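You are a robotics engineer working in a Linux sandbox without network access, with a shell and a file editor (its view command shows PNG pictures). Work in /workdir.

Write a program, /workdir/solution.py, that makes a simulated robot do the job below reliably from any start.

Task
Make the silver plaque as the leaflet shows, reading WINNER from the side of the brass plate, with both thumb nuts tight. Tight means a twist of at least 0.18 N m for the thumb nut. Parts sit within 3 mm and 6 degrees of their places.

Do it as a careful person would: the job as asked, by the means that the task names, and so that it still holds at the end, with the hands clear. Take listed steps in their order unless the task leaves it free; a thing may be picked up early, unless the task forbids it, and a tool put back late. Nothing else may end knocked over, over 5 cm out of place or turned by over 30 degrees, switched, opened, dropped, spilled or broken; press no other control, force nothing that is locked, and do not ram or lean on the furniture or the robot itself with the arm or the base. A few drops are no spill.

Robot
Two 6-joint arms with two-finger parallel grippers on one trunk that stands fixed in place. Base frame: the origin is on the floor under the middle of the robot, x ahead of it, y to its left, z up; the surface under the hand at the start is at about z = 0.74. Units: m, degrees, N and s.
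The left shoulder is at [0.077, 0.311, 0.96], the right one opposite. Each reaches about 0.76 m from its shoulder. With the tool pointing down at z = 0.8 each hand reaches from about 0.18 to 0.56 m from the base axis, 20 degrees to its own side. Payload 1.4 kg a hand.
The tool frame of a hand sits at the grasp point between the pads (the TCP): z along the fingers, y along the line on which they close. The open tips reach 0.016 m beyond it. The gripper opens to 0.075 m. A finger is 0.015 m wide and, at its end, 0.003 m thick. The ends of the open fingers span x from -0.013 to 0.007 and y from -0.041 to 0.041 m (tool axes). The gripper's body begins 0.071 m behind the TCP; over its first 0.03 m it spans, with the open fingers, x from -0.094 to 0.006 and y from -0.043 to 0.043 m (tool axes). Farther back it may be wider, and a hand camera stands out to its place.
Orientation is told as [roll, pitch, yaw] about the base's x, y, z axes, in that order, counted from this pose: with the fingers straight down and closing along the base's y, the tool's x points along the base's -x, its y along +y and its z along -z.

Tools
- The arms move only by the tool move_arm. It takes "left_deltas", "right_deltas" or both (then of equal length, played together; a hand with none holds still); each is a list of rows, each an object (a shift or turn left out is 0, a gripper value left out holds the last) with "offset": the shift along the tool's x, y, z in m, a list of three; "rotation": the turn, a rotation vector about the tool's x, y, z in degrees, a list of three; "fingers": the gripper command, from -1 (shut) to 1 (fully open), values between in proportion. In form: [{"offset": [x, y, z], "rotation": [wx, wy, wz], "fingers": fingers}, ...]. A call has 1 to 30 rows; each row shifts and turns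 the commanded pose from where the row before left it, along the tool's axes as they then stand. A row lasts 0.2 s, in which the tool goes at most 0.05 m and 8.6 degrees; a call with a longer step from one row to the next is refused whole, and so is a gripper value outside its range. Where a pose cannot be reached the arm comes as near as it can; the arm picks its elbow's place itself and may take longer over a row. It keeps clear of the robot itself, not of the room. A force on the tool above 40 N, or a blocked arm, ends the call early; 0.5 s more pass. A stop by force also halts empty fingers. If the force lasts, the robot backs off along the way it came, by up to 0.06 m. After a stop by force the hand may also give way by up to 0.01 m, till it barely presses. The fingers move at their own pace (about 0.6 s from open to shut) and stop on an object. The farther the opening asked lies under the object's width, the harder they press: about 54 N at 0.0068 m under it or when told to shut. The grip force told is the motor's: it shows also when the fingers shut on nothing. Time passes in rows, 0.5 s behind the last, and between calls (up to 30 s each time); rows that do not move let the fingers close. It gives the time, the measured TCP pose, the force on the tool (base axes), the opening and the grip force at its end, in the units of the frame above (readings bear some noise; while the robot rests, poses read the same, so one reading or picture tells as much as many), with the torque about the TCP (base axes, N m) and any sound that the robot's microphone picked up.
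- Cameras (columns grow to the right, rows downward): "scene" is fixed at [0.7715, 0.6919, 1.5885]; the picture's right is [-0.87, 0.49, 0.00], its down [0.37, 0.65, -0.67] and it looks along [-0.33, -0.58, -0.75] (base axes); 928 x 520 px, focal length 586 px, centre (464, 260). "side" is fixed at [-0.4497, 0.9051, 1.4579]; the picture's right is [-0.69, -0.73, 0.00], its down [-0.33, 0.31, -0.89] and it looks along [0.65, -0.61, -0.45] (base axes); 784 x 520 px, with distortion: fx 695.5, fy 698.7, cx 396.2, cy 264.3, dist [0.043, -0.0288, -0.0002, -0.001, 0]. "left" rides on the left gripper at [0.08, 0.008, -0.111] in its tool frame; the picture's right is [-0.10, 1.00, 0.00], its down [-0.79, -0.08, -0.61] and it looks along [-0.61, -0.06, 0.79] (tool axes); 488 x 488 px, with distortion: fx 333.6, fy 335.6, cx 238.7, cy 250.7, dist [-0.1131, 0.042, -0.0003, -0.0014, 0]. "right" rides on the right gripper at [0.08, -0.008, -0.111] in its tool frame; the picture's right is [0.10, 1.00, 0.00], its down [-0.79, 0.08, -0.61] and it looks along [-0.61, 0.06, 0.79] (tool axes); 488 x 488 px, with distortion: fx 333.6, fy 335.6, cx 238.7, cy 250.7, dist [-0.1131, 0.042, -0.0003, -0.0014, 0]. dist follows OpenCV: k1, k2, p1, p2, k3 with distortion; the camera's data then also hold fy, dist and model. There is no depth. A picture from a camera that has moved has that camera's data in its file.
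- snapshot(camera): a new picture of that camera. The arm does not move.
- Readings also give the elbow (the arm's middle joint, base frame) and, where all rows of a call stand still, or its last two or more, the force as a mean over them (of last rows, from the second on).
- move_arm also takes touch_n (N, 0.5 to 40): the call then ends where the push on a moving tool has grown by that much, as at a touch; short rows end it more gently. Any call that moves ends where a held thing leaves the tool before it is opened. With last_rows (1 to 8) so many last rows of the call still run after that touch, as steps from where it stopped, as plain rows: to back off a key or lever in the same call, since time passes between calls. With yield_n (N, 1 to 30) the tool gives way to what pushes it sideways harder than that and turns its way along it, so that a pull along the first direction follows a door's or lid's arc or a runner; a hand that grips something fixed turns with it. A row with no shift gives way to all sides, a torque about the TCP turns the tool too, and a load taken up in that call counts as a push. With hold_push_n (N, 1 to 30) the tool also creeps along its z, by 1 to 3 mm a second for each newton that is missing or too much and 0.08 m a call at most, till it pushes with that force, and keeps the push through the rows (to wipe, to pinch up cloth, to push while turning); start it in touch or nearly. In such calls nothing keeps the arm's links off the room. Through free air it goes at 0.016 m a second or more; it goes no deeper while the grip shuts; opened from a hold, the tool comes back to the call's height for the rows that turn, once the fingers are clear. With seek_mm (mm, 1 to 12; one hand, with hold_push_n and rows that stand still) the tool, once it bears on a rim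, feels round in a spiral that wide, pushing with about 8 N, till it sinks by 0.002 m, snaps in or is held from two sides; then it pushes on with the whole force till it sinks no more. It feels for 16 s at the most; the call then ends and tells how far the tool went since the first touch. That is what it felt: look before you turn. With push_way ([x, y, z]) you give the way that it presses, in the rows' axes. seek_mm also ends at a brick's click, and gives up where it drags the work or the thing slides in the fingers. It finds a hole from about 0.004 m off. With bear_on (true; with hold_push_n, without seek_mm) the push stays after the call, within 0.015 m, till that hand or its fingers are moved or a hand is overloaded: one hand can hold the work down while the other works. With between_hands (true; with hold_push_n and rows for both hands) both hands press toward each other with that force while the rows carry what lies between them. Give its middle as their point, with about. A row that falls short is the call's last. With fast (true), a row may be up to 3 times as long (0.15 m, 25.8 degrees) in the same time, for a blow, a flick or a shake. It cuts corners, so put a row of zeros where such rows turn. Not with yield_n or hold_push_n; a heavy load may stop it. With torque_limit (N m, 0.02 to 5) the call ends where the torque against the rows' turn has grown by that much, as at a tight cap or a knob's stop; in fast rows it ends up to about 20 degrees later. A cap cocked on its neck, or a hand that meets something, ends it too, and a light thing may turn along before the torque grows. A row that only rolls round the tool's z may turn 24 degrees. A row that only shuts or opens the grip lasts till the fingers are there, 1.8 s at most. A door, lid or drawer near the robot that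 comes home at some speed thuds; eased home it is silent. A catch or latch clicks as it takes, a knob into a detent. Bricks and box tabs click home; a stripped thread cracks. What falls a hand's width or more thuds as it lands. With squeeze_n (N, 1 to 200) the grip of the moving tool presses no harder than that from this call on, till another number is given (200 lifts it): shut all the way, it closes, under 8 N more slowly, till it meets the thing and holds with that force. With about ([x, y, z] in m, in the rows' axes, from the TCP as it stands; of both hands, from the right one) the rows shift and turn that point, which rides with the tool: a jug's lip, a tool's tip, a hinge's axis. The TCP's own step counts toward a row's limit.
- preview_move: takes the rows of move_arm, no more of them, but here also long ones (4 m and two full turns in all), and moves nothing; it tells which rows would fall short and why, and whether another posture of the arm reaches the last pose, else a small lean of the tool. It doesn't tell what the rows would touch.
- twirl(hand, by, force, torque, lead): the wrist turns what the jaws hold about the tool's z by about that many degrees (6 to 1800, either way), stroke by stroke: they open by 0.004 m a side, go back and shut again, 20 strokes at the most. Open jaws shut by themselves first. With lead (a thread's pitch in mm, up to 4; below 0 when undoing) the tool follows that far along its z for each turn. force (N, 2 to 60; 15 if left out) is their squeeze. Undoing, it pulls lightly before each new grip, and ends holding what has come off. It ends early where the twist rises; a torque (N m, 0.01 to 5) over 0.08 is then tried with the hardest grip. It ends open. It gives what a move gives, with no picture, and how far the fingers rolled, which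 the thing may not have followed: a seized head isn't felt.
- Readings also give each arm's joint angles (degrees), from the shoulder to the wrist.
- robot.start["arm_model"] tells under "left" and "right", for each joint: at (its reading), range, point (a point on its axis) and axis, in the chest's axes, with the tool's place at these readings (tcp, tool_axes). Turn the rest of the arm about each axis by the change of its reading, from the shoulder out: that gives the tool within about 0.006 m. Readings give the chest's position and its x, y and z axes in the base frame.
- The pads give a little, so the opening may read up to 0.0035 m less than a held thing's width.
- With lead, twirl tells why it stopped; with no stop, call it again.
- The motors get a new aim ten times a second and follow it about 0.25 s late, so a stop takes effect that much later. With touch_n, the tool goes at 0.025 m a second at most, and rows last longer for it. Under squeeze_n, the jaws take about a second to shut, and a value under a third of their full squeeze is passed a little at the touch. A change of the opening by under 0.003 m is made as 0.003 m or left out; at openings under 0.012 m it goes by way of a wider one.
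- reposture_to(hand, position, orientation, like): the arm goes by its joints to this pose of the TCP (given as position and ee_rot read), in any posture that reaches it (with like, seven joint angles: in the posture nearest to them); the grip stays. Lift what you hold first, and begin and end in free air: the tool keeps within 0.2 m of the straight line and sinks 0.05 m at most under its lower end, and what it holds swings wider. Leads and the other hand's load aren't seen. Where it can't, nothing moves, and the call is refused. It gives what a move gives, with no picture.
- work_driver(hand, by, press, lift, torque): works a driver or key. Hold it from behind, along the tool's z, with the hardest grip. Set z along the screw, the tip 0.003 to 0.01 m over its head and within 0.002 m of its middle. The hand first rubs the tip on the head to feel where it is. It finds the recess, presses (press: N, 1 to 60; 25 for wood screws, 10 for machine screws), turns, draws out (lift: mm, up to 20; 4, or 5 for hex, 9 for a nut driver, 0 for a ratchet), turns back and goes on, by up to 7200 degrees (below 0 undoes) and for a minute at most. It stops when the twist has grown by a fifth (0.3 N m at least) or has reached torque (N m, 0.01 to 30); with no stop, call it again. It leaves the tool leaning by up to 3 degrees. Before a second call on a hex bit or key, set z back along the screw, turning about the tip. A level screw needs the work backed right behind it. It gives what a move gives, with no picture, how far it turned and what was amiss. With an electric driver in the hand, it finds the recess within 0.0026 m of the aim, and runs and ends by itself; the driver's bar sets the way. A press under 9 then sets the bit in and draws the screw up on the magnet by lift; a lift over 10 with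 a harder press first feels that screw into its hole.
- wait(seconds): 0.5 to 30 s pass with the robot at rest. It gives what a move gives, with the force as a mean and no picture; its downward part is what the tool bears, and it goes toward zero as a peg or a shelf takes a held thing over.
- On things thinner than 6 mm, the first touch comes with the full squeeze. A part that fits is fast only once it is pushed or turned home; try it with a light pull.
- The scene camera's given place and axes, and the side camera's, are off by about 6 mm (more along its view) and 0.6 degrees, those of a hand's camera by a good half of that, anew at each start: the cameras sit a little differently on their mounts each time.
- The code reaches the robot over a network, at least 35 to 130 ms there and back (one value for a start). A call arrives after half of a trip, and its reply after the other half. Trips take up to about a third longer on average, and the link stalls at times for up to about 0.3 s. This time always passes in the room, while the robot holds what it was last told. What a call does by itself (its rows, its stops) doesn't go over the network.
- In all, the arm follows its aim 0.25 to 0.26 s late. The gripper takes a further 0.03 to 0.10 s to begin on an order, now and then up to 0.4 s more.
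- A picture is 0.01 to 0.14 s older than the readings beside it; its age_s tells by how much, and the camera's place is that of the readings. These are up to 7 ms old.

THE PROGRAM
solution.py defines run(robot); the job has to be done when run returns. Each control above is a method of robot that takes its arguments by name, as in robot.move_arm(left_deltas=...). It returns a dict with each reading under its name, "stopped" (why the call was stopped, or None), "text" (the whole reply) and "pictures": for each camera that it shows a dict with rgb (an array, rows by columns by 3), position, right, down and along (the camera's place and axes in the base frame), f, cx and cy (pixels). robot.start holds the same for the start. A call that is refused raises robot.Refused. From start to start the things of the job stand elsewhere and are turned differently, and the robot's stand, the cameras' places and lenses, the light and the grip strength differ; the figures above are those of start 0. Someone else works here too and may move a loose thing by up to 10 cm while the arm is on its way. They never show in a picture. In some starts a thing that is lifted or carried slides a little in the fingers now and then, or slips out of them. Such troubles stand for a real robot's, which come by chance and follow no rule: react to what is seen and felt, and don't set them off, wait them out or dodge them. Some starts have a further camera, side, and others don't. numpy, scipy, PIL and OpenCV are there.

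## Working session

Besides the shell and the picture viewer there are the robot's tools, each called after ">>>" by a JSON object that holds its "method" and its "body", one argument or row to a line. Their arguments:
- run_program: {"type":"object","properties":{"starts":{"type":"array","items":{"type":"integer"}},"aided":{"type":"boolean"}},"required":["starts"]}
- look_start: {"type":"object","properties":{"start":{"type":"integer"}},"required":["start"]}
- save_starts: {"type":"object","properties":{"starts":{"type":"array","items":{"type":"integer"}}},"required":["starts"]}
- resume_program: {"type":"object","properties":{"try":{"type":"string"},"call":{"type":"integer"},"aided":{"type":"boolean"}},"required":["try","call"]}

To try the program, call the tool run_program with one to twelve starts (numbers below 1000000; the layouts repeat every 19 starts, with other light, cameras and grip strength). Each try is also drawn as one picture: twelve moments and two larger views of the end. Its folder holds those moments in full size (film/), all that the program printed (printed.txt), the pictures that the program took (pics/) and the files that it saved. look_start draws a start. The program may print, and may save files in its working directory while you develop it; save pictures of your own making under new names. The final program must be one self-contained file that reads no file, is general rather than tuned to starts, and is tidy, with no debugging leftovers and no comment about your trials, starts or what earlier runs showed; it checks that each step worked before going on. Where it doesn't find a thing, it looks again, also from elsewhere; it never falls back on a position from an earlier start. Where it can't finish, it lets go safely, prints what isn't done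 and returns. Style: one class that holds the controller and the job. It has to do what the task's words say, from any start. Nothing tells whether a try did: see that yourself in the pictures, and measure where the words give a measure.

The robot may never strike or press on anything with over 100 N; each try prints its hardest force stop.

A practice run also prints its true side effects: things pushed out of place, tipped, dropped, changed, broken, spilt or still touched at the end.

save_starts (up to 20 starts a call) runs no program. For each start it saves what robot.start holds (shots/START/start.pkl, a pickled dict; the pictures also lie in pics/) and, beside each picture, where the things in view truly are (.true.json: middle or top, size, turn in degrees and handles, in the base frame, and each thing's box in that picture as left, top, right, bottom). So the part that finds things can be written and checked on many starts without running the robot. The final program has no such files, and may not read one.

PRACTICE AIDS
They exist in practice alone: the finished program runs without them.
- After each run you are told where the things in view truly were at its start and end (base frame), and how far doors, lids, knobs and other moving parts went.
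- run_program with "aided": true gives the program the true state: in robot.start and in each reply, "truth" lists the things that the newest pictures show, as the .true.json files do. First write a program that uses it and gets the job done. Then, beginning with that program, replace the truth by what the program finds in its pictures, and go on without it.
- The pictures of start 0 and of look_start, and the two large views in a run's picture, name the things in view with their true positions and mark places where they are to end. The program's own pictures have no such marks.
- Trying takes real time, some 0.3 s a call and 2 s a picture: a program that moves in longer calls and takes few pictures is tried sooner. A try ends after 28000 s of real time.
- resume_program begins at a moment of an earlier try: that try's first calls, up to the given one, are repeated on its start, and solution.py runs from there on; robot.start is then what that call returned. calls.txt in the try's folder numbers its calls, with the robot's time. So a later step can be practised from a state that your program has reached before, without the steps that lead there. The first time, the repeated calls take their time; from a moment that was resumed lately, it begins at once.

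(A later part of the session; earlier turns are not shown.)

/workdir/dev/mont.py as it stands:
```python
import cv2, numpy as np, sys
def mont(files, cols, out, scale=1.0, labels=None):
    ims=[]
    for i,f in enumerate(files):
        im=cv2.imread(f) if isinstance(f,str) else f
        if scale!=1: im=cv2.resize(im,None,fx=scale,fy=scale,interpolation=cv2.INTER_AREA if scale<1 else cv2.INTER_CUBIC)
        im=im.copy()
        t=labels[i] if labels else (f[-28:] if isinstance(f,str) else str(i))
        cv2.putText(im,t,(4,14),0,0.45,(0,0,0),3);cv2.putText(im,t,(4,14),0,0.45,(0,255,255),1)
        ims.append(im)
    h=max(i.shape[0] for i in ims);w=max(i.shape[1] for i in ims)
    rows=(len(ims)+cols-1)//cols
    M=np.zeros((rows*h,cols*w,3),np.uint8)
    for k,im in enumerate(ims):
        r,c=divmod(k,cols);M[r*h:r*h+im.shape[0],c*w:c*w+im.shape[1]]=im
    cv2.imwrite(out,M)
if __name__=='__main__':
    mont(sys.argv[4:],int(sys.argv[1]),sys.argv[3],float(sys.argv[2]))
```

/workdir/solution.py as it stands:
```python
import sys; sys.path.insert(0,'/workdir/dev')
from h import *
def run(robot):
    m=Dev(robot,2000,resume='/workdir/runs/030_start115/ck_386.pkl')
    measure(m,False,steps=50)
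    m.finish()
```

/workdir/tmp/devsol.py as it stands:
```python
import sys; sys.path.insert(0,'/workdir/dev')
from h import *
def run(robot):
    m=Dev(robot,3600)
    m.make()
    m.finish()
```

>>> {"method": "resume_program", "body": {
  "try": "030_start115",
  "call": 386
}}

```text
start 115: the program ran to its end; ended at 833 s after 121 calls; force stops 0; side effects: none; picture: runs/031_start115/film.png
truly, at the start (base frame, m): backing strip middle [0.508, -0.035, 0.765], turned -90.0 degrees; window strip middle [0.42, -0.035, 0.765], turned -90.0 degrees; star tile middle [0.64, -0.273, 0.759], turned -141.0 degrees; letter w tile middle [0.42, 0.215, 0.759], turned 0.0 degrees; letter i tile middle [0.373, -0.268, 0.759], turned -90.0 degrees; letter n tile middle [0.709, 0.241, 0.759], turned 61.0 degrees; letter n tile middle [0.553, -0.303, 0.759], turned -49.0 degrees; letter e tile middle [0.484, 0.293, 0.759], turned -57.0 degrees; letter r tile middle [0.608, 0.309, 0.759], turned 21.0 degrees; star tile middle [0.581, -0.366, 0.759], turned -83.0 degrees; thumb nut middle [0.396, 0.272, 0.76], turned -161.0 degrees; thumb nut middle [0.363, -0.35, 0.76], turned -66.0 degrees; letter t tile middle [0.42, -0.285, 0.759], turned 180.0 degrees; strip rest middle [0.465, -0.035, 0.755], turned -90.0 degrees; letter l tile middle [0.49, 0.215, 0.759], turned -90.0 degrees; plaque base middle [0.622, -0.035, 0.775], turned -90.0 degrees
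truly, at the end (base frame, m): backing strip middle [0.56, 0.022, 0.783], turned -33.0 degrees; window strip middle [0.56, 0.022, 0.791], turned -33.0 degrees; star tile middle [0.64, -0.273, 0.759], turned -141.0 degrees; letter w tile middle [0.42, 0.215, 0.759], turned 0.0 degrees; letter i tile middle [0.373, -0.268, 0.759], turned -90.0 degrees; letter n tile middle [0.709, 0.241, 0.759], turned 61.0 degrees; letter n tile middle [0.553, -0.303, 0.759], turned -49.0 degrees; letter e tile middle [0.484, 0.293, 0.759], turned -57.0 degrees; letter r tile middle [0.608, 0.309, 0.759], turned 21.0 degrees; star tile middle [0.581, -0.366, 0.759], turned -83.0 degrees; thumb nut middle [0.418, 0.113, 0.81], turned -75.0 degrees; thumb nut middle [0.701, -0.069, 0.802], turned 135.0 degrees; letter t tile middle [0.42, -0.285, 0.759], turned 180.0 degrees; strip rest middle [0.465, -0.034, 0.755], turned -89.0 degrees; plaque base middle [0.552, 0.011, 0.781], turned -33.0 degrees; plaque project board middle [0.64, -0.035, 0.744], turned -90.0 degrees
MEASURE left 24/0.4 37/0.4 56/0.4 49/0.4 56/0.4 52/0.4 51/0.4 49/0.4 54/0.4 44/0.4 52/0.4 48/0.4 60/0.4 51/0.4 40/0.4 53/0.4 42/0.4 62/0.4 53/0.4 38/0.4 57/0.4 59/0.4 43/0.4 39/0.4 37/0.4 36/0.4 30/0.6 39/0.6 48/0.6 43/0.6 54/0.6 50/0.6 56/0.6 43/0.6 43/0.6 36/0.6 33/0.6 47/0.6 36/0.6 45/0.6 44/0.6 59/0.6 57/0.6 57/0.6 59/0.6 70/0.6 65/0.6 71/0.6 66/0.6 76/0.6
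MEASURE right 3/-25.0 7/-25.0 2/-25.0 4/-25.0 2/-25.0 6/-25.0 8/-25.0 7/-25.0 4/-25.0 1/-25.0 5/-25.0 7/-25.0 6/-25.0 6/-25.0 3/-25.0 2/-25.0 1/-25.0 6/-25.0 7/-25.0 7/-25.0 5/-25.0 7/-25.0 8/-25.0 -1/-25.0 3/-25.0 4/-25.0 7/-25.0 3/-25.0 4/-25.0 0/-25.0 4/-25.0 4/-25.0 5/-25.0 2/-25.0 7/-25.0 2/-25.0 0/-25.0 6/-25.0 6/-25.0 8/-25.0 4/-25.0 1/-25.0 5/-25.0 1/-25.0 6/-25.0 4/-25.0 3/-25.0 7/-25.0 3/-25.0 4/-25.0
[507 t=833 r=150] END
```

```bash
cd /workdir; sed 's/Dev(robot,3600)/Dev(robot,12000)/' tmp/devsol.py > solution.py; cat solution.py; cp tmp/final.py tmp/final_030.py; df -h /workdir | tail -1; du -sh runs
```

```text
import sys; sys.path.insert(0,'/workdir/dev')
from h import *
def run(robot):
    m=Dev(robot,12000)
    m.make()
    m.finish()
/dev/vda        252G  8.8G   73G  11% /
7.2G	runs
```

>>> {"method": "run_program", "body": {
  "starts": [200,201,202,203,204,205,206,207]
}}

```text
start 200: the program ran to its end; ended at 1335 s after 736 calls; force stops 0; side effects: none; picture: runs/032_start200/film.png
truly, at the start (base frame, m): backing strip middle [0.458, 0.165, 0.765], turned -90.0 degrees; window strip middle [0.37, 0.165, 0.765], turned -90.0 degrees; star tile middle [0.524, -0.084, 0.759], turned 73.0 degrees; letter w tile middle [0.37, 0.415, 0.759], turned 0.0 degrees; letter i tile middle [0.599, -0.116, 0.759], turned 171.0 degrees; letter n tile middle [0.396, 0.485, 0.759], turned 77.0 degrees; letter n tile middle [0.416, -0.082, 0.759], turned -77.0 degrees; letter e tile middle [0.605, 0.505, 0.759], turned 8.0 degrees; letter r tile middle [0.493, 0.398, 0.759], turned -61.0 degrees; star tile middle [0.538, -0.143, 0.759], turned -28.0 degrees; thumb nut middle [0.611, 0.403, 0.76], turned 143.0 degrees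; thumb nut middle [0.399, -0.237, 0.751], turned 67.0 degrees; strip rest middle [0.415, 0.165, 0.755], turned -90.0 degrees; letter t tile middle [0.37, -0.085, 0.759], turned -180.0 degrees; letter l tile middle [0.44, 0.415, 0.759], turned -90.0 degrees; plaque base middle [0.572, 0.165, 0.775], turned -90.0 degrees
truly, at the end (base frame, m): backing strip middle [0.583, 0.164, 0.777], turned -93.0 degrees; window strip middle [0.583, 0.164, 0.785], turned -92.0 degrees; star tile middle [0.588, 0.287, 0.791], turned -93.0 degrees; letter w tile middle [0.586, 0.252, 0.791], turned -92.0 degrees; letter i tile middle [0.585, 0.216, 0.791], turned -92.0 degrees; letter n tile middle [0.582, 0.147, 0.791], turned -92.0 degrees; letter n tile middle [0.583, 0.181, 0.791], turned -92.0 degrees; letter e tile middle [0.58, 0.112, 0.791], turned -92.0 degrees; letter r tile middle [0.579, 0.077, 0.791], turned -92.0 degrees; star tile middle [0.577, 0.042, 0.791], turned 88.0 degrees; thumb nut middle [0.59, 0.331, 0.8], turned -172.0 degrees; letter l tile middle [0.44, 0.415, 0.759], turned -90.0 degrees; strip rest middle [0.416, 0.168, 0.755], turned -91.0 degrees; letter t tile middle [0.37, -0.085, 0.759], turned -180.0 degrees
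575 move_arm STOPPED stopped in row 30 (left hand): the held thing left the tool; the commanded pose is now the
[576 t=1036 r=1900] RECOVER N 1 left 0.0
[590 t=1059 r=1924] relocate base 8 2
The plaque is finished.
[736 t=1335 r=2352] END

start 201: the program ran to its end; ended at 1353 s after 757 calls; force stops 0; side effects: none; picture: runs/032_start201/film.png
truly, at the start (base frame, m): backing strip middle [0.458, 0.015, 0.765], turned -90.0 degrees; window strip middle [0.37, 0.015, 0.765], turned -90.0 degrees; star tile middle [0.535, -0.252, 0.759], turned 119.0 degrees; letter w tile middle [0.37, 0.265, 0.759], turned 0.0 degrees; letter i tile middle [0.409, -0.344, 0.759], turned -63.0 degrees; letter n tile middle [0.398, 0.343, 0.759], turned -105.0 degrees; letter n tile middle [0.473, -0.237, 0.759], turned -73.0 degrees; letter e tile middle [0.639, 0.334, 0.759], turned 8.0 degrees; letter r tile middle [0.488, 0.383, 0.756], turned -170.0 degrees; star tile middle [0.583, -0.318, 0.759], turned 145.0 degrees; thumb nut middle [0.543, 0.255, 0.76], turned -74.0 degrees; thumb nut middle [0.667, -0.284, 0.76], turned 13.0 degrees; letter l tile middle [0.44, 0.265, 0.759], turned -90.0 degrees; letter t tile middle [0.37, -0.235, 0.759], turned -180.0 degrees; towel middle [0.634, 0.54, 0.764], its own corners [[0.589, 0.665, 0.741], [0.69, 0.558, 0.741], [0.519, 0.458, 0.745], [0.66, 0.649, 0.767]], 16% lying open
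truly, at the end (base frame, m): backing strip middle [0.581, 0.016, 0.777], turned -92.0 degrees; window strip middle [0.581, 0.017, 0.785], turned -91.0 degrees; star tile middle [0.583, 0.14, 0.791], turned -91.0 degrees; letter w tile middle [0.582, 0.104, 0.791], turned -91.0 degrees; letter i tile middle [0.581, 0.069, 0.791], turned 89.0 degrees; letter n tile middle [0.58, 0.0, 0.791], turned 89.0 degrees; letter n tile middle [0.581, 0.034, 0.791], turned 89.0 degrees; letter e tile middle [0.579, -0.036, 0.791], turned -91.0 degrees; letter r tile middle [0.578, -0.071, 0.791], turned -91.0 degrees; star tile middle [0.578, -0.106, 0.791], turned -91.0 degrees; thumb nut middle [0.585, 0.184, 0.8], turned 138.0 degrees; thumb nut middle [0.576, -0.152, 0.8], turned -129.0 degrees; letter l tile middle [0.44, 0.265, 0.759], turned -90.0 degrees; letter t tile middle [0.37, -0.235, 0.759], turned -180.0 degrees; towel middle [0.634, 0.54, 0.764], its own corners [[0.589, 0.665, 0.741], [0.69, 0.558, 0.741], [0.519, 0.458, 0.745], [0.66, 0.649, 0.767]], 16% lying open
[544 t=995 r=1829] RECOVER E 6 right 28.799999999999997
[558 t=1025 r=1862] relocate base 8 2
The plaque is finished.
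[757 t=1353 r=2341] END

start 202: the program ran to its end; ended at 338 s after 181 calls; force stops 0; side effects: none; picture: runs/032_start202/film.png
truly, at the start (base frame, m): backing strip middle [0.508, 0.115, 0.765], turned -90.0 degrees; window strip middle [0.42, 0.115, 0.765], turned -90.0 degrees; star tile middle [0.574, -0.113, 0.759], turned 79.0 degrees; letter w tile middle [0.42, 0.365, 0.759], turned 0.0 degrees; letter i tile middle [0.377, -0.202, 0.759], turned 106.0 degrees; letter n tile middle [0.587, 0.455, 0.759], turned 9.0 degrees; letter n tile middle [0.509, -0.157, 0.759], turned -169.0 degrees; letter e tile middle [0.372, 0.395, 0.759], turned -30.0 degrees; letter r tile middle [0.431, 0.447, 0.759], turned 79.0 degrees; star tile middle [0.442, -0.24, 0.759], turned -85.0 degrees; thumb nut middle [0.523, 0.456, 0.76], turned 39.0 degrees; thumb nut middle [0.569, -0.197, 0.76], turned -153.0 degrees; strip rest middle [0.465, 0.115, 0.755], turned -90.0 degrees; letter l tile middle [0.49, 0.365, 0.759], turned -90.0 degrees; plaque base middle [0.622, 0.115, 0.775], turned -90.0 degrees; plaque project board middle [0.64, 0.115, 0.744], turned -90.0 degrees
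truly, at the end (base frame, m): backing strip middle [0.416, 0.114, 0.773], turned -90.0 degrees; window strip middle [0.42, 0.115, 0.765], turned -90.0 degrees; star tile middle [0.574, -0.113, 0.759], turned 79.0 degrees; letter w tile middle [0.42, 0.365, 0.759], turned 0.0 degrees; letter i tile middle [0.377, -0.202, 0.759], turned 106.0 degrees; letter n tile middle [0.587, 0.455, 0.759], turned 9.0 degrees; letter n tile middle [0.509, -0.157, 0.759], turned -169.0 degrees; letter e tile middle [0.372, 0.395, 0.759], turned -30.0 degrees; letter r tile middle [0.431, 0.447, 0.759], turned 79.0 degrees; star tile middle [0.442, -0.24, 0.759], turned -85.0 degrees; thumb nut middle [0.523, 0.456, 0.76], turned 39.0 degrees; thumb nut middle [0.569, -0.197, 0.76], turned -153.0 degrees; letter l tile middle [0.49, 0.365, 0.759], turned -90.0 degrees; letter t tile middle [0.42, -0.135, 0.759], turned -180.0 degrees; strip rest middle [0.465, 0.115, 0.755], turned -90.0 degrees
[75 t=129 r=122] relocate base 8 2
[95 t=166 r=148] relocate base 8 2
[115 t=203 r=178] relocate base 8 2
[135 t=241 r=207] relocate base 8 2
[153 t=277 r=235] relocate base 8 1
[159 t=296 r=249] relocate base 20 2
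[180 t=333 r=275] relocate base 8 2
Not done: lifting the base onto the rest; fitting the backing strip; fitting the window strip; bringing the base forward; tightening the left nut; tightening the right nut; fitting W in window 2; fitting I in window 3; fitting N in window 4; fitting N in window 5; fitting E in window 6; fitting R in window 7; fitting star in window 1; fitting star in window 8; checking the tiles; putting the plaque back in its place; seeing all tiles in their windows
[181 t=338 r=278] END

start 203: the program ran to its end; ended at 1358 s after 752 calls; force stops 0; side effects: none; picture: runs/032_start203/film.png
truly, at the start (base frame, m): backing strip middle [0.458, -0.035, 0.765], turned -90.0 degrees; window strip middle [0.37, -0.035, 0.765], turned -90.0 degrees; star tile middle [0.638, -0.296, 0.759], turned 157.0 degrees; letter w tile middle [0.37, 0.215, 0.759], turned 0.0 degrees; letter i tile middle [0.393, -0.347, 0.759], turned 90.0 degrees; letter n tile middle [0.544, 0.297, 0.759], turned -75.0 degrees; letter n tile middle [0.575, -0.308, 0.759], turned 119.0 degrees; letter e tile middle [0.616, 0.2, 0.759], turned -179.0 degrees; letter r tile middle [0.634, 0.3, 0.759], turned 78.0 degrees; star tile middle [0.339, -0.407, 0.755], turned 2.0 degrees; thumb nut middle [0.337, 0.26, 0.76], turned -3.0 degrees; thumb nut middle [0.453, -0.354, 0.76], turned -58.0 degrees; letter t tile middle [0.37, -0.285, 0.759], turned 180.0 degrees; letter l tile middle [0.44, 0.215, 0.759], turned -90.0 degrees; strip rest middle [0.415, -0.035, 0.755], turned -90.0 degrees; towel middle [0.634, 0.49, 0.764], its own corners [[0.589, 0.615, 0.741], [0.69, 0.508, 0.741], [0.519, 0.408, 0.745], [0.66, 0.599, 0.767]], 16%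 lying open
truly, at the end (base frame, m): backing strip middle [0.577, -0.029, 0.777], turned -92.0 degrees; window strip middle [0.577, -0.029, 0.785], turned -92.0 degrees; star tile middle [0.581, 0.094, 0.791], turned 88.0 degrees; letter w tile middle [0.58, 0.058, 0.791], turned -92.0 degrees; letter i tile middle [0.579, 0.023, 0.791], turned -92.0 degrees; letter n tile middle [0.576, -0.047, 0.791], turned 88.0 degrees; letter n tile middle [0.577, -0.012, 0.791], turned 88.0 degrees; letter e tile middle [0.574, -0.082, 0.791], turned -92.0 degrees; letter r tile middle [0.573, -0.117, 0.791], turned -92.0 degrees; star tile middle [0.572, -0.151, 0.791], turned 88.0 degrees; thumb nut middle [0.584, 0.138, 0.8], turned -39.0 degrees; thumb nut middle [0.569, -0.197, 0.8], turned 177.0 degrees; letter t tile middle [0.37, -0.285, 0.759], turned 180.0 degrees; letter l tile middle [0.44, 0.215, 0.759], turned -90.0 degrees; towel middle [0.634, 0.49, 0.764], its own corners [[0.589, 0.615, 0.741], [0.69, 0.508, 0.741], [0.519, 0.408, 0.745], [0.66, 0.599, 0.767]], 16% lying open
582 move_arm STOPPED stopped in row 9 (left hand): the held thing left the tool; the commanded pose is now the 
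[583 t=1042 r=1838] RECOVER E 4 left 0.0
[597 t=1069 r=1865] relocate base 8 2
The plaque is finished.
[752 t=1358 r=2261] END

start 204: the program ran to its end; ended at 1305 s after 704 calls; force stops 0; side effects: none; picture: runs/032_start204/film.png
truly, at the start (base frame, m): backing strip middle [0.508, 0.065, 0.765], turned -90.0 degrees; window strip middle [0.42, 0.065, 0.765], turned -90.0 degrees; star tile middle [0.548, -0.161, 0.759], turned -170.0 degrees; letter w tile middle [0.42, 0.315, 0.759], turned 0.0 degrees; letter i tile middle [0.366, -0.215, 0.759], turned 86.0 degrees; letter n tile middle [0.594, 0.409, 0.759], turned 46.0 degrees; letter n tile middle [0.717, -0.194, 0.759], turned 121.0 degrees; letter e tile middle [0.605, 0.353, 0.759], turned -43.0 degrees; letter r tile middle [0.423, 0.424, 0.759], turned -22.0 degrees; star tile middle [0.379, -0.28, 0.759], turned 160.0 degrees; thumb nut middle [0.728, 0.387, 0.76], turned -31.0 degrees; thumb nut middle [0.461, -0.276, 0.76], turned -97.0 degrees; strip rest middle [0.465, 0.065, 0.755], turned -90.0 degrees; letter l tile middle [0.49, 0.315, 0.759], turned -90.0 degrees; plaque base middle [0.622, 0.065, 0.775], turned -90.0 degrees; letter t tile middle [0.42, -0.185, 0.759], turned 180.0 degrees
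truly, at the end (base frame, m): backing strip middle [0.634, 0.065, 0.777], turned -90.0 degrees; window strip middle [0.634, 0.065, 0.785], turned -90.0 degrees; star tile middle [0.634, 0.188, 0.791], turned -90.0 degrees; letter w tile middle [0.634, 0.152, 0.791], turned -90.0 degrees; letter i tile middle [0.634, 0.117, 0.791], turned 90.0 degrees; letter n tile middle [0.634, 0.082, 0.791], turned -90.0 degrees; letter n tile middle [0.634, 0.047, 0.791], turned 91.0 degrees; letter e tile middle [0.634, 0.012, 0.791], turned -90.0 degrees; letter r tile middle [0.634, -0.022, 0.791], turned -90.0 degrees; star tile middle [0.634, -0.058, 0.791], turned -90.0 degrees; thumb nut middle [0.634, 0.233, 0.8], turned -7.0 degrees; thumb nut middle [0.633, -0.103, 0.8], turned 104.0 degrees; letter l tile middle [0.49, 0.315, 0.759], turned -90.0 degrees; letter t tile middle [0.42, -0.185, 0.759], turned 180.0 degrees
154 move_arm STOPPED stopped in row 7 (left hand): the held thing left the tool; the commanded pose is now the 
[155 t=240 r=261] RECOVER nut 6 left 0.0
[165 t=259 r=273] relocate base 8 2
[343 t=599 r=1022] RECOVER nut 11 None None
[351 t=620 r=1036] relocate base 8 2
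[558 t=1036 r=1892] RECOVER E 5 None None
[565 t=1052 r=1907] relocate base 8 2
[577 t=1075 r=1927] RECOVER E 15 None None
[584 t=1090 r=1942] relocate base 8 2
The plaque is finished.
[704 t=1304 r=2247] END

start 205: the program ran to its end; ended at 609 s after 332 calls; force stops 0; side effects: none; picture: runs/032_start205/film.png
truly, at the start (base frame, m): backing strip middle [0.458, 0.065, 0.765], turned -90.0 degrees; window strip middle [0.37, 0.065, 0.765], turned -90.0 degrees; star tile middle [0.653, -0.197, 0.759], turned 111.0 degrees; letter w tile middle [0.37, 0.315, 0.759], turned 0.0 degrees; letter i tile middle [0.452, -0.303, 0.756], turned 38.0 degrees; letter n tile middle [0.649, 0.412, 0.759], turned 169.0 degrees; letter n tile middle [0.44, -0.185, 0.759], turned -90.0 degrees; letter e tile middle [0.644, 0.31, 0.759], turned 112.0 degrees; letter r tile middle [0.498, 0.348, 0.759], turned -42.0 degrees; star tile middle [0.444, -0.228, 0.759], turned 68.0 degrees; thumb nut middle [0.6, 0.419, 0.76], turned -135.0 degrees; thumb nut middle [0.643, -0.273, 0.76], turned -76.0 degrees; strip rest middle [0.415, 0.065, 0.755], turned -90.0 degrees; letter l tile middle [0.44, 0.315, 0.759], turned -90.0 degrees; plaque base middle [0.572, 0.065, 0.775], turned -90.0 degrees; letter t tile middle [0.37, -0.185, 0.759], turned -180.0 degrees
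truly, at the end (base frame, m): backing strip middle [0.385, 0.065, 0.787], turned -90.0 degrees; window strip middle [0.385, 0.065, 0.795], turned -90.0 degrees; star tile middle [0.653, -0.197, 0.759], turned 111.0 degrees; letter w tile middle [0.37, 0.315, 0.759], turned 0.0 degrees; letter i tile middle [0.452, -0.306, 0.756], turned 34.0 degrees; letter n tile middle [0.649, 0.412, 0.759], turned 169.0 degrees; letter n tile middle [0.44, -0.185, 0.759], turned -90.0 degrees; letter e tile middle [0.644, 0.31, 0.759], turned 112.0 degrees; letter r tile middle [0.498, 0.348, 0.759], turned -42.0 degrees; star tile middle [0.444, -0.228, 0.759], turned 68.0 degrees; thumb nut middle [0.368, -0.255, 0.762], turned 44.0 degrees; thumb nut middle [0.643, -0.273, 0.76], turned -76.0 degrees; letter l tile middle [0.44, 0.315, 0.759], turned -90.0 degrees; letter t tile middle [0.37, -0.185, 0.759], turned -180.0 degrees; plaque base middle [0.371, 0.065, 0.785], turned -90.0 degrees; towel middle [0.634, 0.59, 0.764], its own corners [[0.589, 0.715, 0.741], [0.689, 0.608, 0.741], [0.519, 0.508, 0.745], [0.66, 0.7, 0.767]], 16% lying open
172 move_arm STOPPED stopped in row 6 (left hand): the held thing left the tool; the commanded pose is now the 
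[173 t=259 r=258] RECOVER nut 5 left 0.0
[183 t=278 r=273] relocate base 8 2
[239 t=407 r=391] RECOVER nut 13 None None
[247 t=429 r=409] relocate base 8 2
[260 t=452 r=427] RECOVER nut 14 None None
[268 t=472 r=442] relocate base 8 2
[281 t=496 r=465] RECOVER nut 15 None None
[291 t=526 r=493] relocate base 8 2
[303 t=543 r=511] RECOVER nut 16 None None
[311 t=564 r=527] relocate base 8 2
[323 t=582 r=545] RECOVER nut 17 None None
[331 t=604 r=563] relocate base 8 2
Not done: tightening the left nut; tightening the right nut; fitting W in window 2; fitting I in window 3; fitting N in window 4; fitting N in window 5; fitting E in window 6; fitting R in window 7; fitting star in window 1; fitting star in window 8; checking the tiles; putting the plaque back in its place; seeing all tiles in their windows
[332 t=609 r=566] END

start 206: the program ran to its end; ended at 421 s after 171 calls; force stops 0; side effects: none; picture: runs/032_start206/film.png
truly, at the start (base frame, m): backing strip middle [0.458, 0.115, 0.765], turned -90.0 degrees; window strip middle [0.37, 0.115, 0.765], turned -90.0 degrees; star tile middle [0.557, -0.136, 0.759], turned -11.0 degrees; letter w tile middle [0.37, 0.365, 0.759], turned 0.0 degrees; letter i tile middle [0.511, -0.218, 0.759], turned 108.0 degrees; letter n tile middle [0.407, 0.482, 0.757], turned -152.0 degrees; letter n tile middle [0.44, -0.135, 0.759], turned -90.0 degrees; letter e tile middle [0.34, 0.427, 0.759], turned 104.0 degrees; letter r tile middle [0.51, 0.489, 0.754], turned -79.0 degrees; star tile middle [0.657, -0.183, 0.759], turned 59.0 degrees; thumb nut middle [0.619, 0.38, 0.76], turned -173.0 degrees; thumb nut middle [0.337, -0.234, 0.76], turned 84.0 degrees; strip rest middle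 [0.415, 0.115, 0.755], turned -90.0 degrees; letter l tile middle [0.44, 0.365, 0.759], turned -90.0 degrees; plaque base middle [0.572, 0.115, 0.775], turned -90.0 degrees; plaque project board middle [0.59, 0.115, 0.744], turned -90.0 degrees
truly, at the end (base frame, m): backing strip middle [0.492, 0.113, 0.763], turned -90.0 degrees; window strip middle [0.364, 0.115, 0.765], turned -92.0 degrees; star tile middle [0.557, -0.136, 0.759], turned -11.0 degrees; letter w tile middle [0.37, 0.365, 0.759], turned 0.0 degrees; letter i tile middle [0.511, -0.218, 0.759], turned 108.0 degrees; letter n tile middle [0.407, 0.482, 0.757], turned -152.0 degrees; letter n tile middle [0.44, -0.135, 0.759], turned -90.0 degrees; letter e tile middle [0.34, 0.427, 0.759], turned 104.0 degrees; letter r tile middle [0.51, 0.489, 0.754], turned -79.0 degrees; star tile middle [0.657, -0.183, 0.759], turned 59.0 degrees; thumb nut middle [0.619, 0.38, 0.76], turned -173.0 degrees; thumb nut middle [0.337, -0.234, 0.76], turned 84.0 degrees; letter l tile middle [0.44, 0.365, 0.759], turned -90.0 degrees; letter t tile middle [0.37, -0.135, 0.759], turned -180.0 degrees; strip rest middle [0.407, 0.113, 0.755], turned -92.0 degrees; yellow t-shirt middle [0.67, -0.525, 0.762], its own corners (two of the hem, then the upper outer ends) [[0.62, -0.548, 0.743], [0.674, -0.519, 0.742], [0.703, -0.587, 0.741], [0.626, -0.41, 0.741]], the middle of its top edge [0.715, -0.49, 0.742], 22% lying open
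[60 t=112 r=103] relocate backing 8 0
[66 t=131 r=115] relocate backing 20 0
[72 t=150 r=126] relocate backing 45 0
[83 t=174 r=143] relocate backing 8 1
[89 t=193 r=156] relocate backing 20 1
[95 t=213 r=169] relocate backing 45 1
[106 t=236 r=185] relocate backing 8 1
[112 t=256 r=198] relocate backing 20 0
[118 t=275 r=211] relocate backing 45 0
[129 t=300 r=227] relocate backing 8 0
[135 t=318 r=239] relocate backing 20 0
[141 t=337 r=250] relocate backing 45 2
[152 t=361 r=265] relocate backing 8 0
[158 t=378 r=277] relocate backing 20 0
[164 t=397 r=288] relocate backing 45 2
[170 t=415 r=299] relocate backing 8 2
Not done: moving the backing aside; lifting the base onto the rest; fitting the backing strip; fitting the window strip; bringing the base forward; tightening the left nut; tightening the right nut; fitting W in window 2; fitting I in window 3; fitting N in window 4; fitting N in window 5; fitting E in window 6; fitting R in window 7; fitting star in window 1; fitting star in window 8; checking the tiles; putting the plaque back in its place; seeing all tiles in their windows
[171 t=421 r=301] END

start 207: the program ran to its end; ended at 1377 s after 727 calls; force stops 0; side effects: none; picture: runs/032_start207/film.png
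truly, at the start (base frame, m): backing strip middle [0.458, 0.115, 0.765], turned -90.0 degrees; window strip middle [0.37, 0.115, 0.765], turned -90.0 degrees; star tile middle [0.51, -0.135, 0.759], turned -90.0 degrees; letter w tile middle [0.37, 0.365, 0.759], turned 0.0 degrees; letter i tile middle [0.362, -0.186, 0.759], turned 120.0 degrees; letter n tile middle [0.428, 0.498, 0.753], turned -107.0 degrees; letter n tile middle [0.625, -0.123, 0.759], turned 12.0 degrees; letter e tile middle [0.482, 0.482, 0.757], turned 123.0 degrees; letter r tile middle [0.621, 0.356, 0.759], turned -102.0 degrees; star tile middle [0.54, -0.229, 0.759], turned 124.0 degrees; thumb nut middle [0.661, 0.487, 0.752], turned 51.0 degrees; thumb nut middle [0.413, -0.21, 0.76], turned -55.0 degrees; strip rest middle [0.415, 0.115, 0.755], turned -90.0 degrees; letter t tile middle [0.37, -0.135, 0.759], turned -180.0 degrees; letter l tile middle [0.44, 0.365, 0.759], turned -90.0 degrees; plaque base middle [0.572, 0.115, 0.775], turned -90.0 degrees
truly, at the end (base frame, m): backing strip middle [0.583, 0.117, 0.777], turned -90.0 degrees; window strip middle [0.583, 0.117, 0.785], turned -90.0 degrees; star tile middle [0.583, 0.239, 0.791], turned 90.0 degrees; letter w tile middle [0.583, 0.204, 0.791], turned -90.0 degrees; letter i tile middle [0.582, 0.169, 0.791], turned -90.0 degrees; letter n tile middle [0.582, 0.099, 0.791], turned 90.0 degrees; letter n tile middle [0.582, 0.134, 0.791], turned 90.0 degrees; letter e tile middle [0.582, 0.064, 0.791], turned -90.0 degrees; letter r tile middle [0.582, 0.029, 0.791], turned -90.0 degrees; star tile middle [0.582, -0.006, 0.791], turned -90.0 degrees; thumb nut middle [0.583, 0.285, 0.8], turned 67.0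 degrees; thumb nut middle [0.583, -0.051, 0.8], turned 84.0 degrees; letter l tile middle [0.44, 0.365, 0.759], turned -90.0 degrees; letter t tile middle [0.37, -0.135, 0.759], turned -180.0 degrees; yellow t-shirt middle [0.67, -0.525, 0.762], its own corners (two of the hem, then the upper outer ends) [[0.62, -0.548, 0.743], [0.674, -0.519, 0.742], [0.703, -0.587, 0.741], [0.626, -0.41, 0.741]], the middle of its top edge [0.715, -0.49, 0.742], 22% lying open; strip rest middle [0.413, 0.116, 0.755], turned -90.0 degrees
[554 t=1046 r=2080] RECOVER blank 3 None None
[561 t=1063 r=2096] relocate base 8 2
The plaque is finished.
[727 t=1377 r=2546] END
```

```bash
cd /workdir; cat > tmp/t63.py <<'E'
import sys;sys.path.insert(0,'dev')
from off import *
run=sys.argv[1];a,b=int(sys.argv[2]),int(sys.argv[3])
L=pickle.load(open(f'runs/{run}/log.pkl','rb'))
for l in L:
    if a<=l['n']<=b:
        r=l['r']
        if 'left_position' not in r or l['kind']=='snapshot': print(l['n'],l['kind'],l['kw']);continue
        f=lambda h:'%s F%s w%.1f f%.0f'%(np.round(np.array(r[h+'_position'])*1e3).astype(int),np.round(r[h+'_contact_force']).astype(int),r[h+'_gripper_width']*1e3,r[h+'_finger_force'])
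        print(l['n'],l['kind'][:6],''.join(k[0]+str(len(v)) for k,v in l['kw'].items() if 'deltas' in k),'L',f('left'),'R',f('right'),(r['stopped'] or '')[:50])
E
python tmp/t63.py 032_start202 56 90; cat runs/032_start202/settle.txt; cat dev/pm.py
```

```text
56 snapshot {'camera': 'left'}
57 snapshot {'camera': 'right'}
58 repost  L [414 245 822] F[ 0  2 -2] w75.0 f0 R [414  19 824] F[ 1 -1 -1] w74.9 f0 
59 repost  L [415 245 822] F[ 1  0 -2] w75.0 f0 R [414  19 824] F[-1  0 -2] w74.9 f0 
60 move_a l21r21 L [632 286 835] F[-4  0  1] w25.1 f0 R [624 -17 832] F[-3 -1  1] w24.9 f0 
61 snapshot {'camera': 'left'}
62 snapshot {'camera': 'right'}
63 move_a l8r8 L [627 283 797] F[-4  0  0] w25.1 f0 R [626 -21 800] F[0 1 2] w24.9 f0 
64 move_a l1r1 L [629 283 798] F[0 1 1] w25.1 f0 R [625 -21 799] F[-1  0  1] w24.9 f0 
65 move_a r1 L [629 283 798] F[-1  1  1] w25.1 f0 R [627 -20 800] F[-5 -3  2] w24.9 f0 
66 move_a l1r1 L [630 283 798] F[-5  1  1] w7.2 f50 R [627 -20 799] F[-4  0  1] w0.0 f44 
67 move_a l1r1 L [631 283 799] F[-1  0  0] w7.2 f50 R [627 -19 800] F[2 0 0] w0.0 f44 
68 move_a l1r1 L [631 283 799] F[ 2 -1  0] w25.3 f0 R [627 -20 800] F[1 1 0] w25.1 f0 
69 move_a l5r5 L [629 284 827] F[ 0  0 -3] w25.3 f0 R [626 -21 829] F[-4 -1 -2] w25.1 f0 
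70 move_a r19 L [630 284 827] F[ 0  0 -1] w25.3 f0 R [ 270 -424  954] F[3 0 1] w25.1 f0 
71 move_a l18 L [604 232 892] F[ 6 -1  0] w74.9 f0 R [ 270 -424  954] F[ 1 -1  1] w25.1 f0 
72 snapshot {'camera': 'left'}
73 move_a l17 L [253 445 958] F[2 2 0] w74.9 f0 R [ 270 -424  954] F[2 0 1] w25.1 f0 
74 move_a r20 L [253 445 958] F[1 1 0] w74.9 f0 R [599 -16 897] F[-5 -3  0] w75.0 f0 
75 snapshot {'camera': 'right'}
76 repost  L [252 445 958] F[ 1 -1  0] w74.9 f0 R [599 -16 897] F[-5 -3  0] w75.0 f0 
77 repost  L [252 445 958] F[1 0 1] w74.9 f0 R [599 -16 896] F[-4 -2  0] w75.0 f0 
78 move_a l19r19 L [626 286 832] F[-3  1  0] w25.5 f0 R [628 -17 833] F[-2 -2  0] w25.5 f0 
79 snapshot {'camera': 'left'}
80 snapshot {'camera': 'right'}
81 move_a l7r7 L [628 284 800] F[ 0 -1  1] w25.5 f0 R [625 -19 798] F[-4 -2  1] w25.5 f0 
82 move_a r1 L [628 284 800] F[0 0 1] w25.5 f0 R [627 -21 799] F[-1  0  2] w25.5 f0 
83 move_a r1 L [628 284 800] F[0 0 1] w25.5 f0 R [626 -18 799] F[2 0 0] w25.5 f0 
84 move_a r1 L [628 284 800] F[0 0 1] w25.5 f0 R [628 -21 798] F[-6 -3  2] w25.5 f0 
85 move_a r1 L [628 284 800] F[0 1 1] w25.5 f0 R [628 -19 799] F[1 0 0] w25.5 f0 
86 move_a l1r1 L [627 283 796] F[-5  2  1] w7.2 f50 R [627 -19 798] F[-4 -2  2] w0.8 f0 
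87 move_a l1r1 L [627 283 796] F[-3  0 -1] w7.2 f49 R [628 -18 800] F[2 0 0] w0.8 f0 
88 move_a l1r1 L [627 283 796] F[-1  0  0] w25.3 f0 R [628 -18 799] F[-1  0  0] w24.9 f0 
89 move_a l5r5 L [626 285 823] F[ 0  0 -2] w25.3 f0 R [627 -19 829] F[ 0  0 -2] w24.9 f0 
90 move_a r19 L [626 284 824] F[ 0 -1 -2] w25.3 f0 R [ 270 -425  956] F[2 0 1] w24.9 f0 
47 2 [array([-0.3, -0. , -1.2]), array([0.1, 0.8, 0.5])]
65 2 [array([ 0.5,  0.5, -0.9]), array([-1. ,  0. , -0.8])]
85 4 [array([-0.3,  0.6, -0.5]), array([-0.1,  0. , -1.6])]
105 4 [array([-0.9,  0.6, -0.7]), array([-1.1, -0.7, -1.5])]
125 4 [array([ 0.1, -0.3, -0.6]), array([ 0.7,  0.4, -1. ])]
143 2 [array([-1.4, -0.2,  0.2]), array([ 0.9, -0.2, -0.9])]
170 5 [array([-1. ,  2.7, -2. ]), array([-0.9,  0.8, -1.6])]
import sys,glob,os;sys.path.insert(0,'/workdir/dev')
from mont import mont
run=glob.glob(f'/workdir/runs/{sys.argv[1]}*')[0];a,b=int(sys.argv[2]),int(sys.argv[3])
fs=[f for f in sorted(glob.glob(run+'/dbg/*.jpg')) if a<=int(f[-8:-4])<=b][:12]
n=len(fs);mont(fs,min(n,2 if n<=2 else 3 if n<=6 else 4),'/workdir/tmp/m.png',1 if n<=2 else .8 if n<=6 else .64,[f[-8:-4] for f in fs])
```

```bash
cd /workdir; python - <<'E'
import cv2,numpy as np
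fs=['runs/032_start202/dbg/%04d.jpg'%n for n in (61,62,80,57)]
cv2.imwrite('tmp/m.png',np.vstack([np.hstack([cv2.resize(cv2.imread(f),None,fx=1.5,fy=1.5) for f in fs[k:k+2]]) for k in (0,2)]))
E
```

```text
(no output)
```

View /workdir/tmp/m.png

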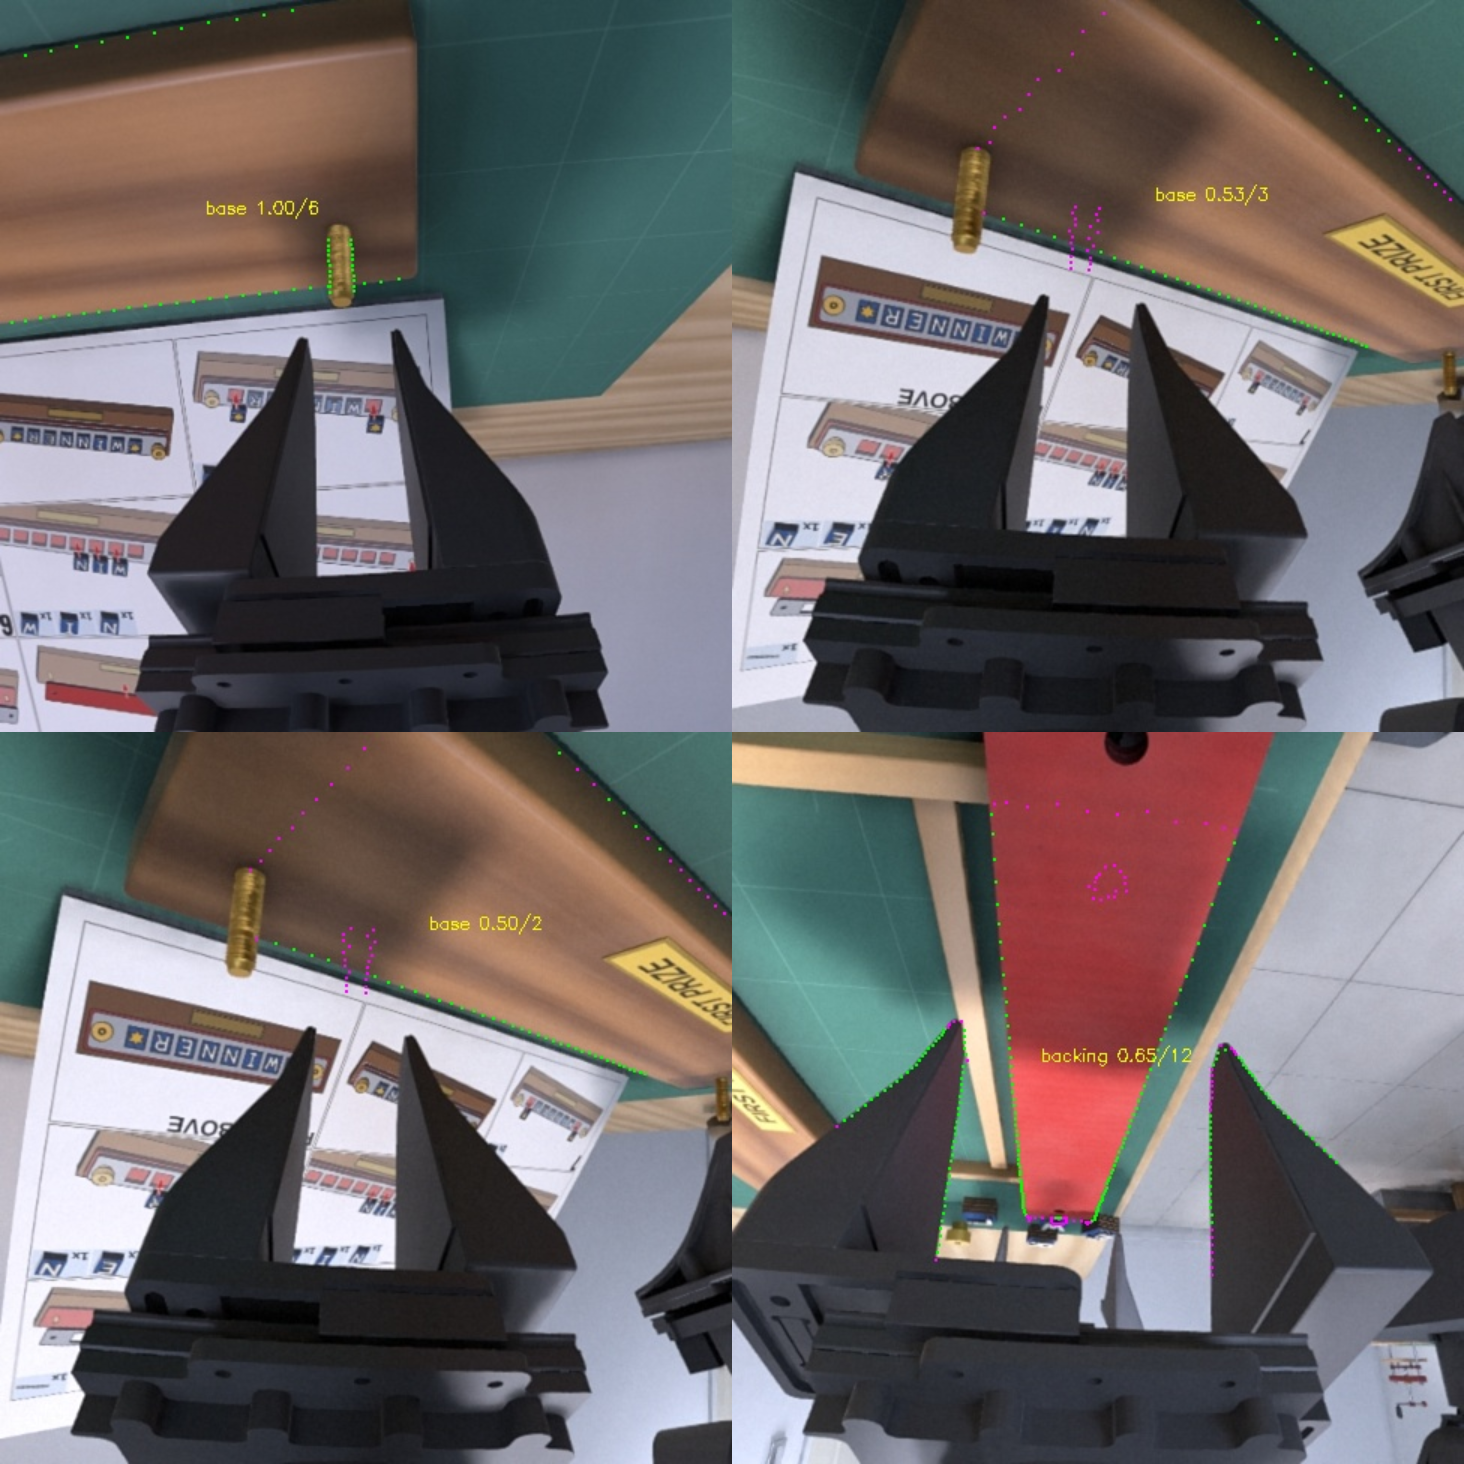

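```bash
cd /workdir; python dev/pm.py 032_start202 1 17; ls runs/032_start202/dbg | head -20 | tr '\n' ' '
```

```text
0002.jpg 0002.pkl 0003.jpg 0003.pkl 0006.jpg 0006.pkl 0008.jpg 0008.pkl 0010.jpg 0010.pkl 0013.jpg 0013.pkl 0015.jpg 0015.pkl 0017.jpg 0017.pkl 0020.jpg 0020.pkl 0022.jpg 0022.pkl 
```

View /workdir/tmp/m.png

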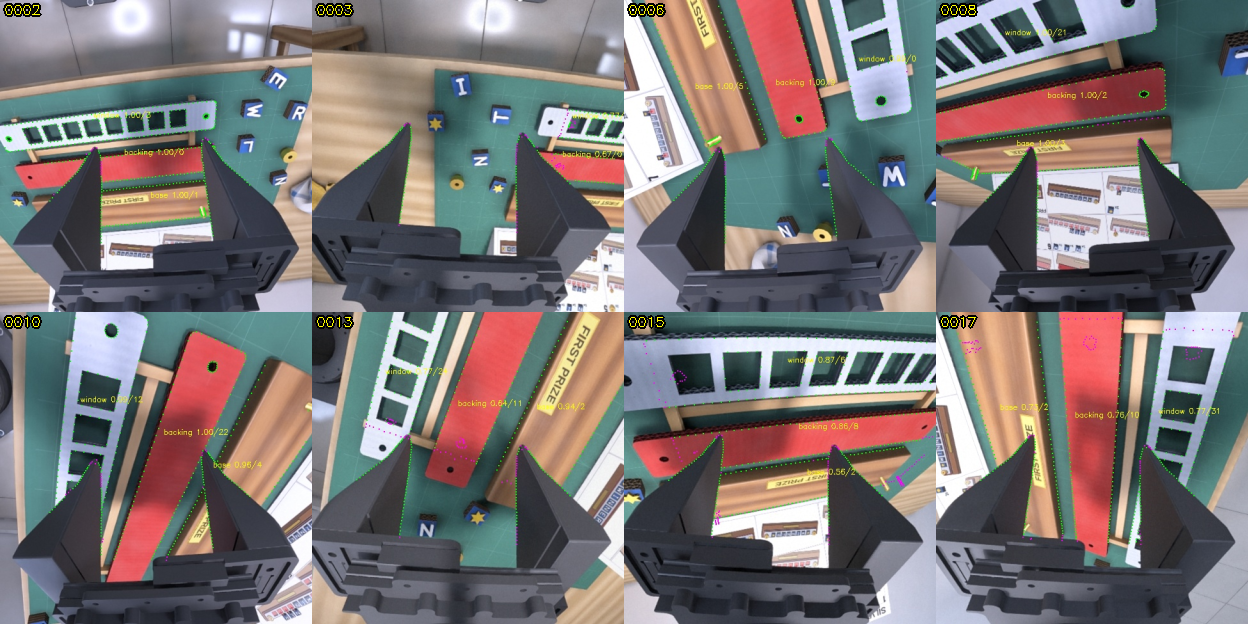

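```bash
cd /workdir; python dev/pm.py 032_start206 1 17; cp tmp/m.png tmp/m1.png; python tmp/t63.py 032_start206 40 60; head -5 runs/032_start206/say.txt | cut -c1-200; python dev/pm.py 032_start206 40 66
```

```text
40 repost  L [274 457 955] F[ 0  1 -1] w75.0 f0 R [ 637 -193  862] F[-4 -2  0] w75.0 f0 
41 repost  L [274 457 955] F[1 1 0] w75.0 f0 R [ 637 -193  862] F[-4 -3  0] w75.0 f0 
42 move_a l20r20 L [456 251 814] F[-3  2  0] w75.0 f0 R [458 -23 806] F[-2 -1  1] w66.0 f0 
43 snapshot {'camera': 'left'}
44 snapshot {'camera': 'right'}
45 move_a l8r8 L [457 248 780] F[-1  0  2] w75.0 f0 R [455 -26 768] F[0 0 1] w66.0 f0 
46 move_a r2 L [457 249 779] F[-1  0  1] w75.0 f0 R [454 -26 766] F[-5 -3  3] w66.0 f0 
47 move_a l1 L [456 248 776] F[-2  0  0] w75.0 f0 R [455 -27 766] F[-2  0  2] w66.0 f0 
48 move_a l1r1 L [459 247 775] F[2 1 1] w75.0 f0 R [455 -27 766] F[ 0 -1  3] w66.0 f0 
49 move_a l2 L [458 249 777] F[-1  0 -1] w75.0 f0 R [455 -27 766] F[-1  0  2] w66.0 f0 
50 move_a l1r1 L [462 249 778] F[ 1  0 -2] w75.0 f0 R [455 -27 766] F[-1 -1  2] w66.0 f0 
51 move_a l1r1 L [460 250 779] F[ 0 -2  0] w7.2 f47 R [456 -24 766] F[3 2 2] w7.4 f48 
52 move_a l1r1 L [458 250 779] F[2 0 1] w7.2 f47 R [456 -24 767] F[3 2 1] w7.2 f48 
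53 move_a l1r1 L [458 250 779] F[-2  0  0] w75.0 f0 R [447 -26 768] F[2 2 2] w66.3 f0 
54 move_a l5r5 L [458 249 810] F[ 0  0 -1] w75.0 f0 R [452 -26 803] F[ 1  2 -1] w66.4 f0 
55 move_a r22 L [459 249 811] F[ 0  0 -2] w75.0 f0 R [ 278 -462  949] F[ 3 -1  1] w66.4 f0 
56 move_a l9 L [440 292 872] F[ 4 -1 -1] w75.0 f0 R [ 278 -462  949] F[3 0 1] w66.4 f0 
57 snapshot {'camera': 'left'}
58 move_a l15 L [277 460 954] F[ 1 -1 -1] w75.0 f0 R [ 278 -462  949] F[ 1 -1  0] w66.4 f0 
59 move_a r23 L [278 460 954] F[ 0  0 -2] w75.0 f0 R [462 -39 886] F[-4 -4 -2] w75.0 f0 
60 snapshot {'camera': 'right'}
[17 t=35 r=32] CHECKPOINT finding the work
[39 t=74 r=66] ['E 1', 'L 2', 'W 3', 'N 4', 'R 7', 'nut 8', 'I 9', 'N 10', 'T 11', 'nut 12', 'star 13', 'star 14']
[39 t=74 r=66] CHECKPOINT finding the small parts
[60 t=112 r=103] relocate backing 8 0
[66 t=131 r=115] relocate backing 20 0
```

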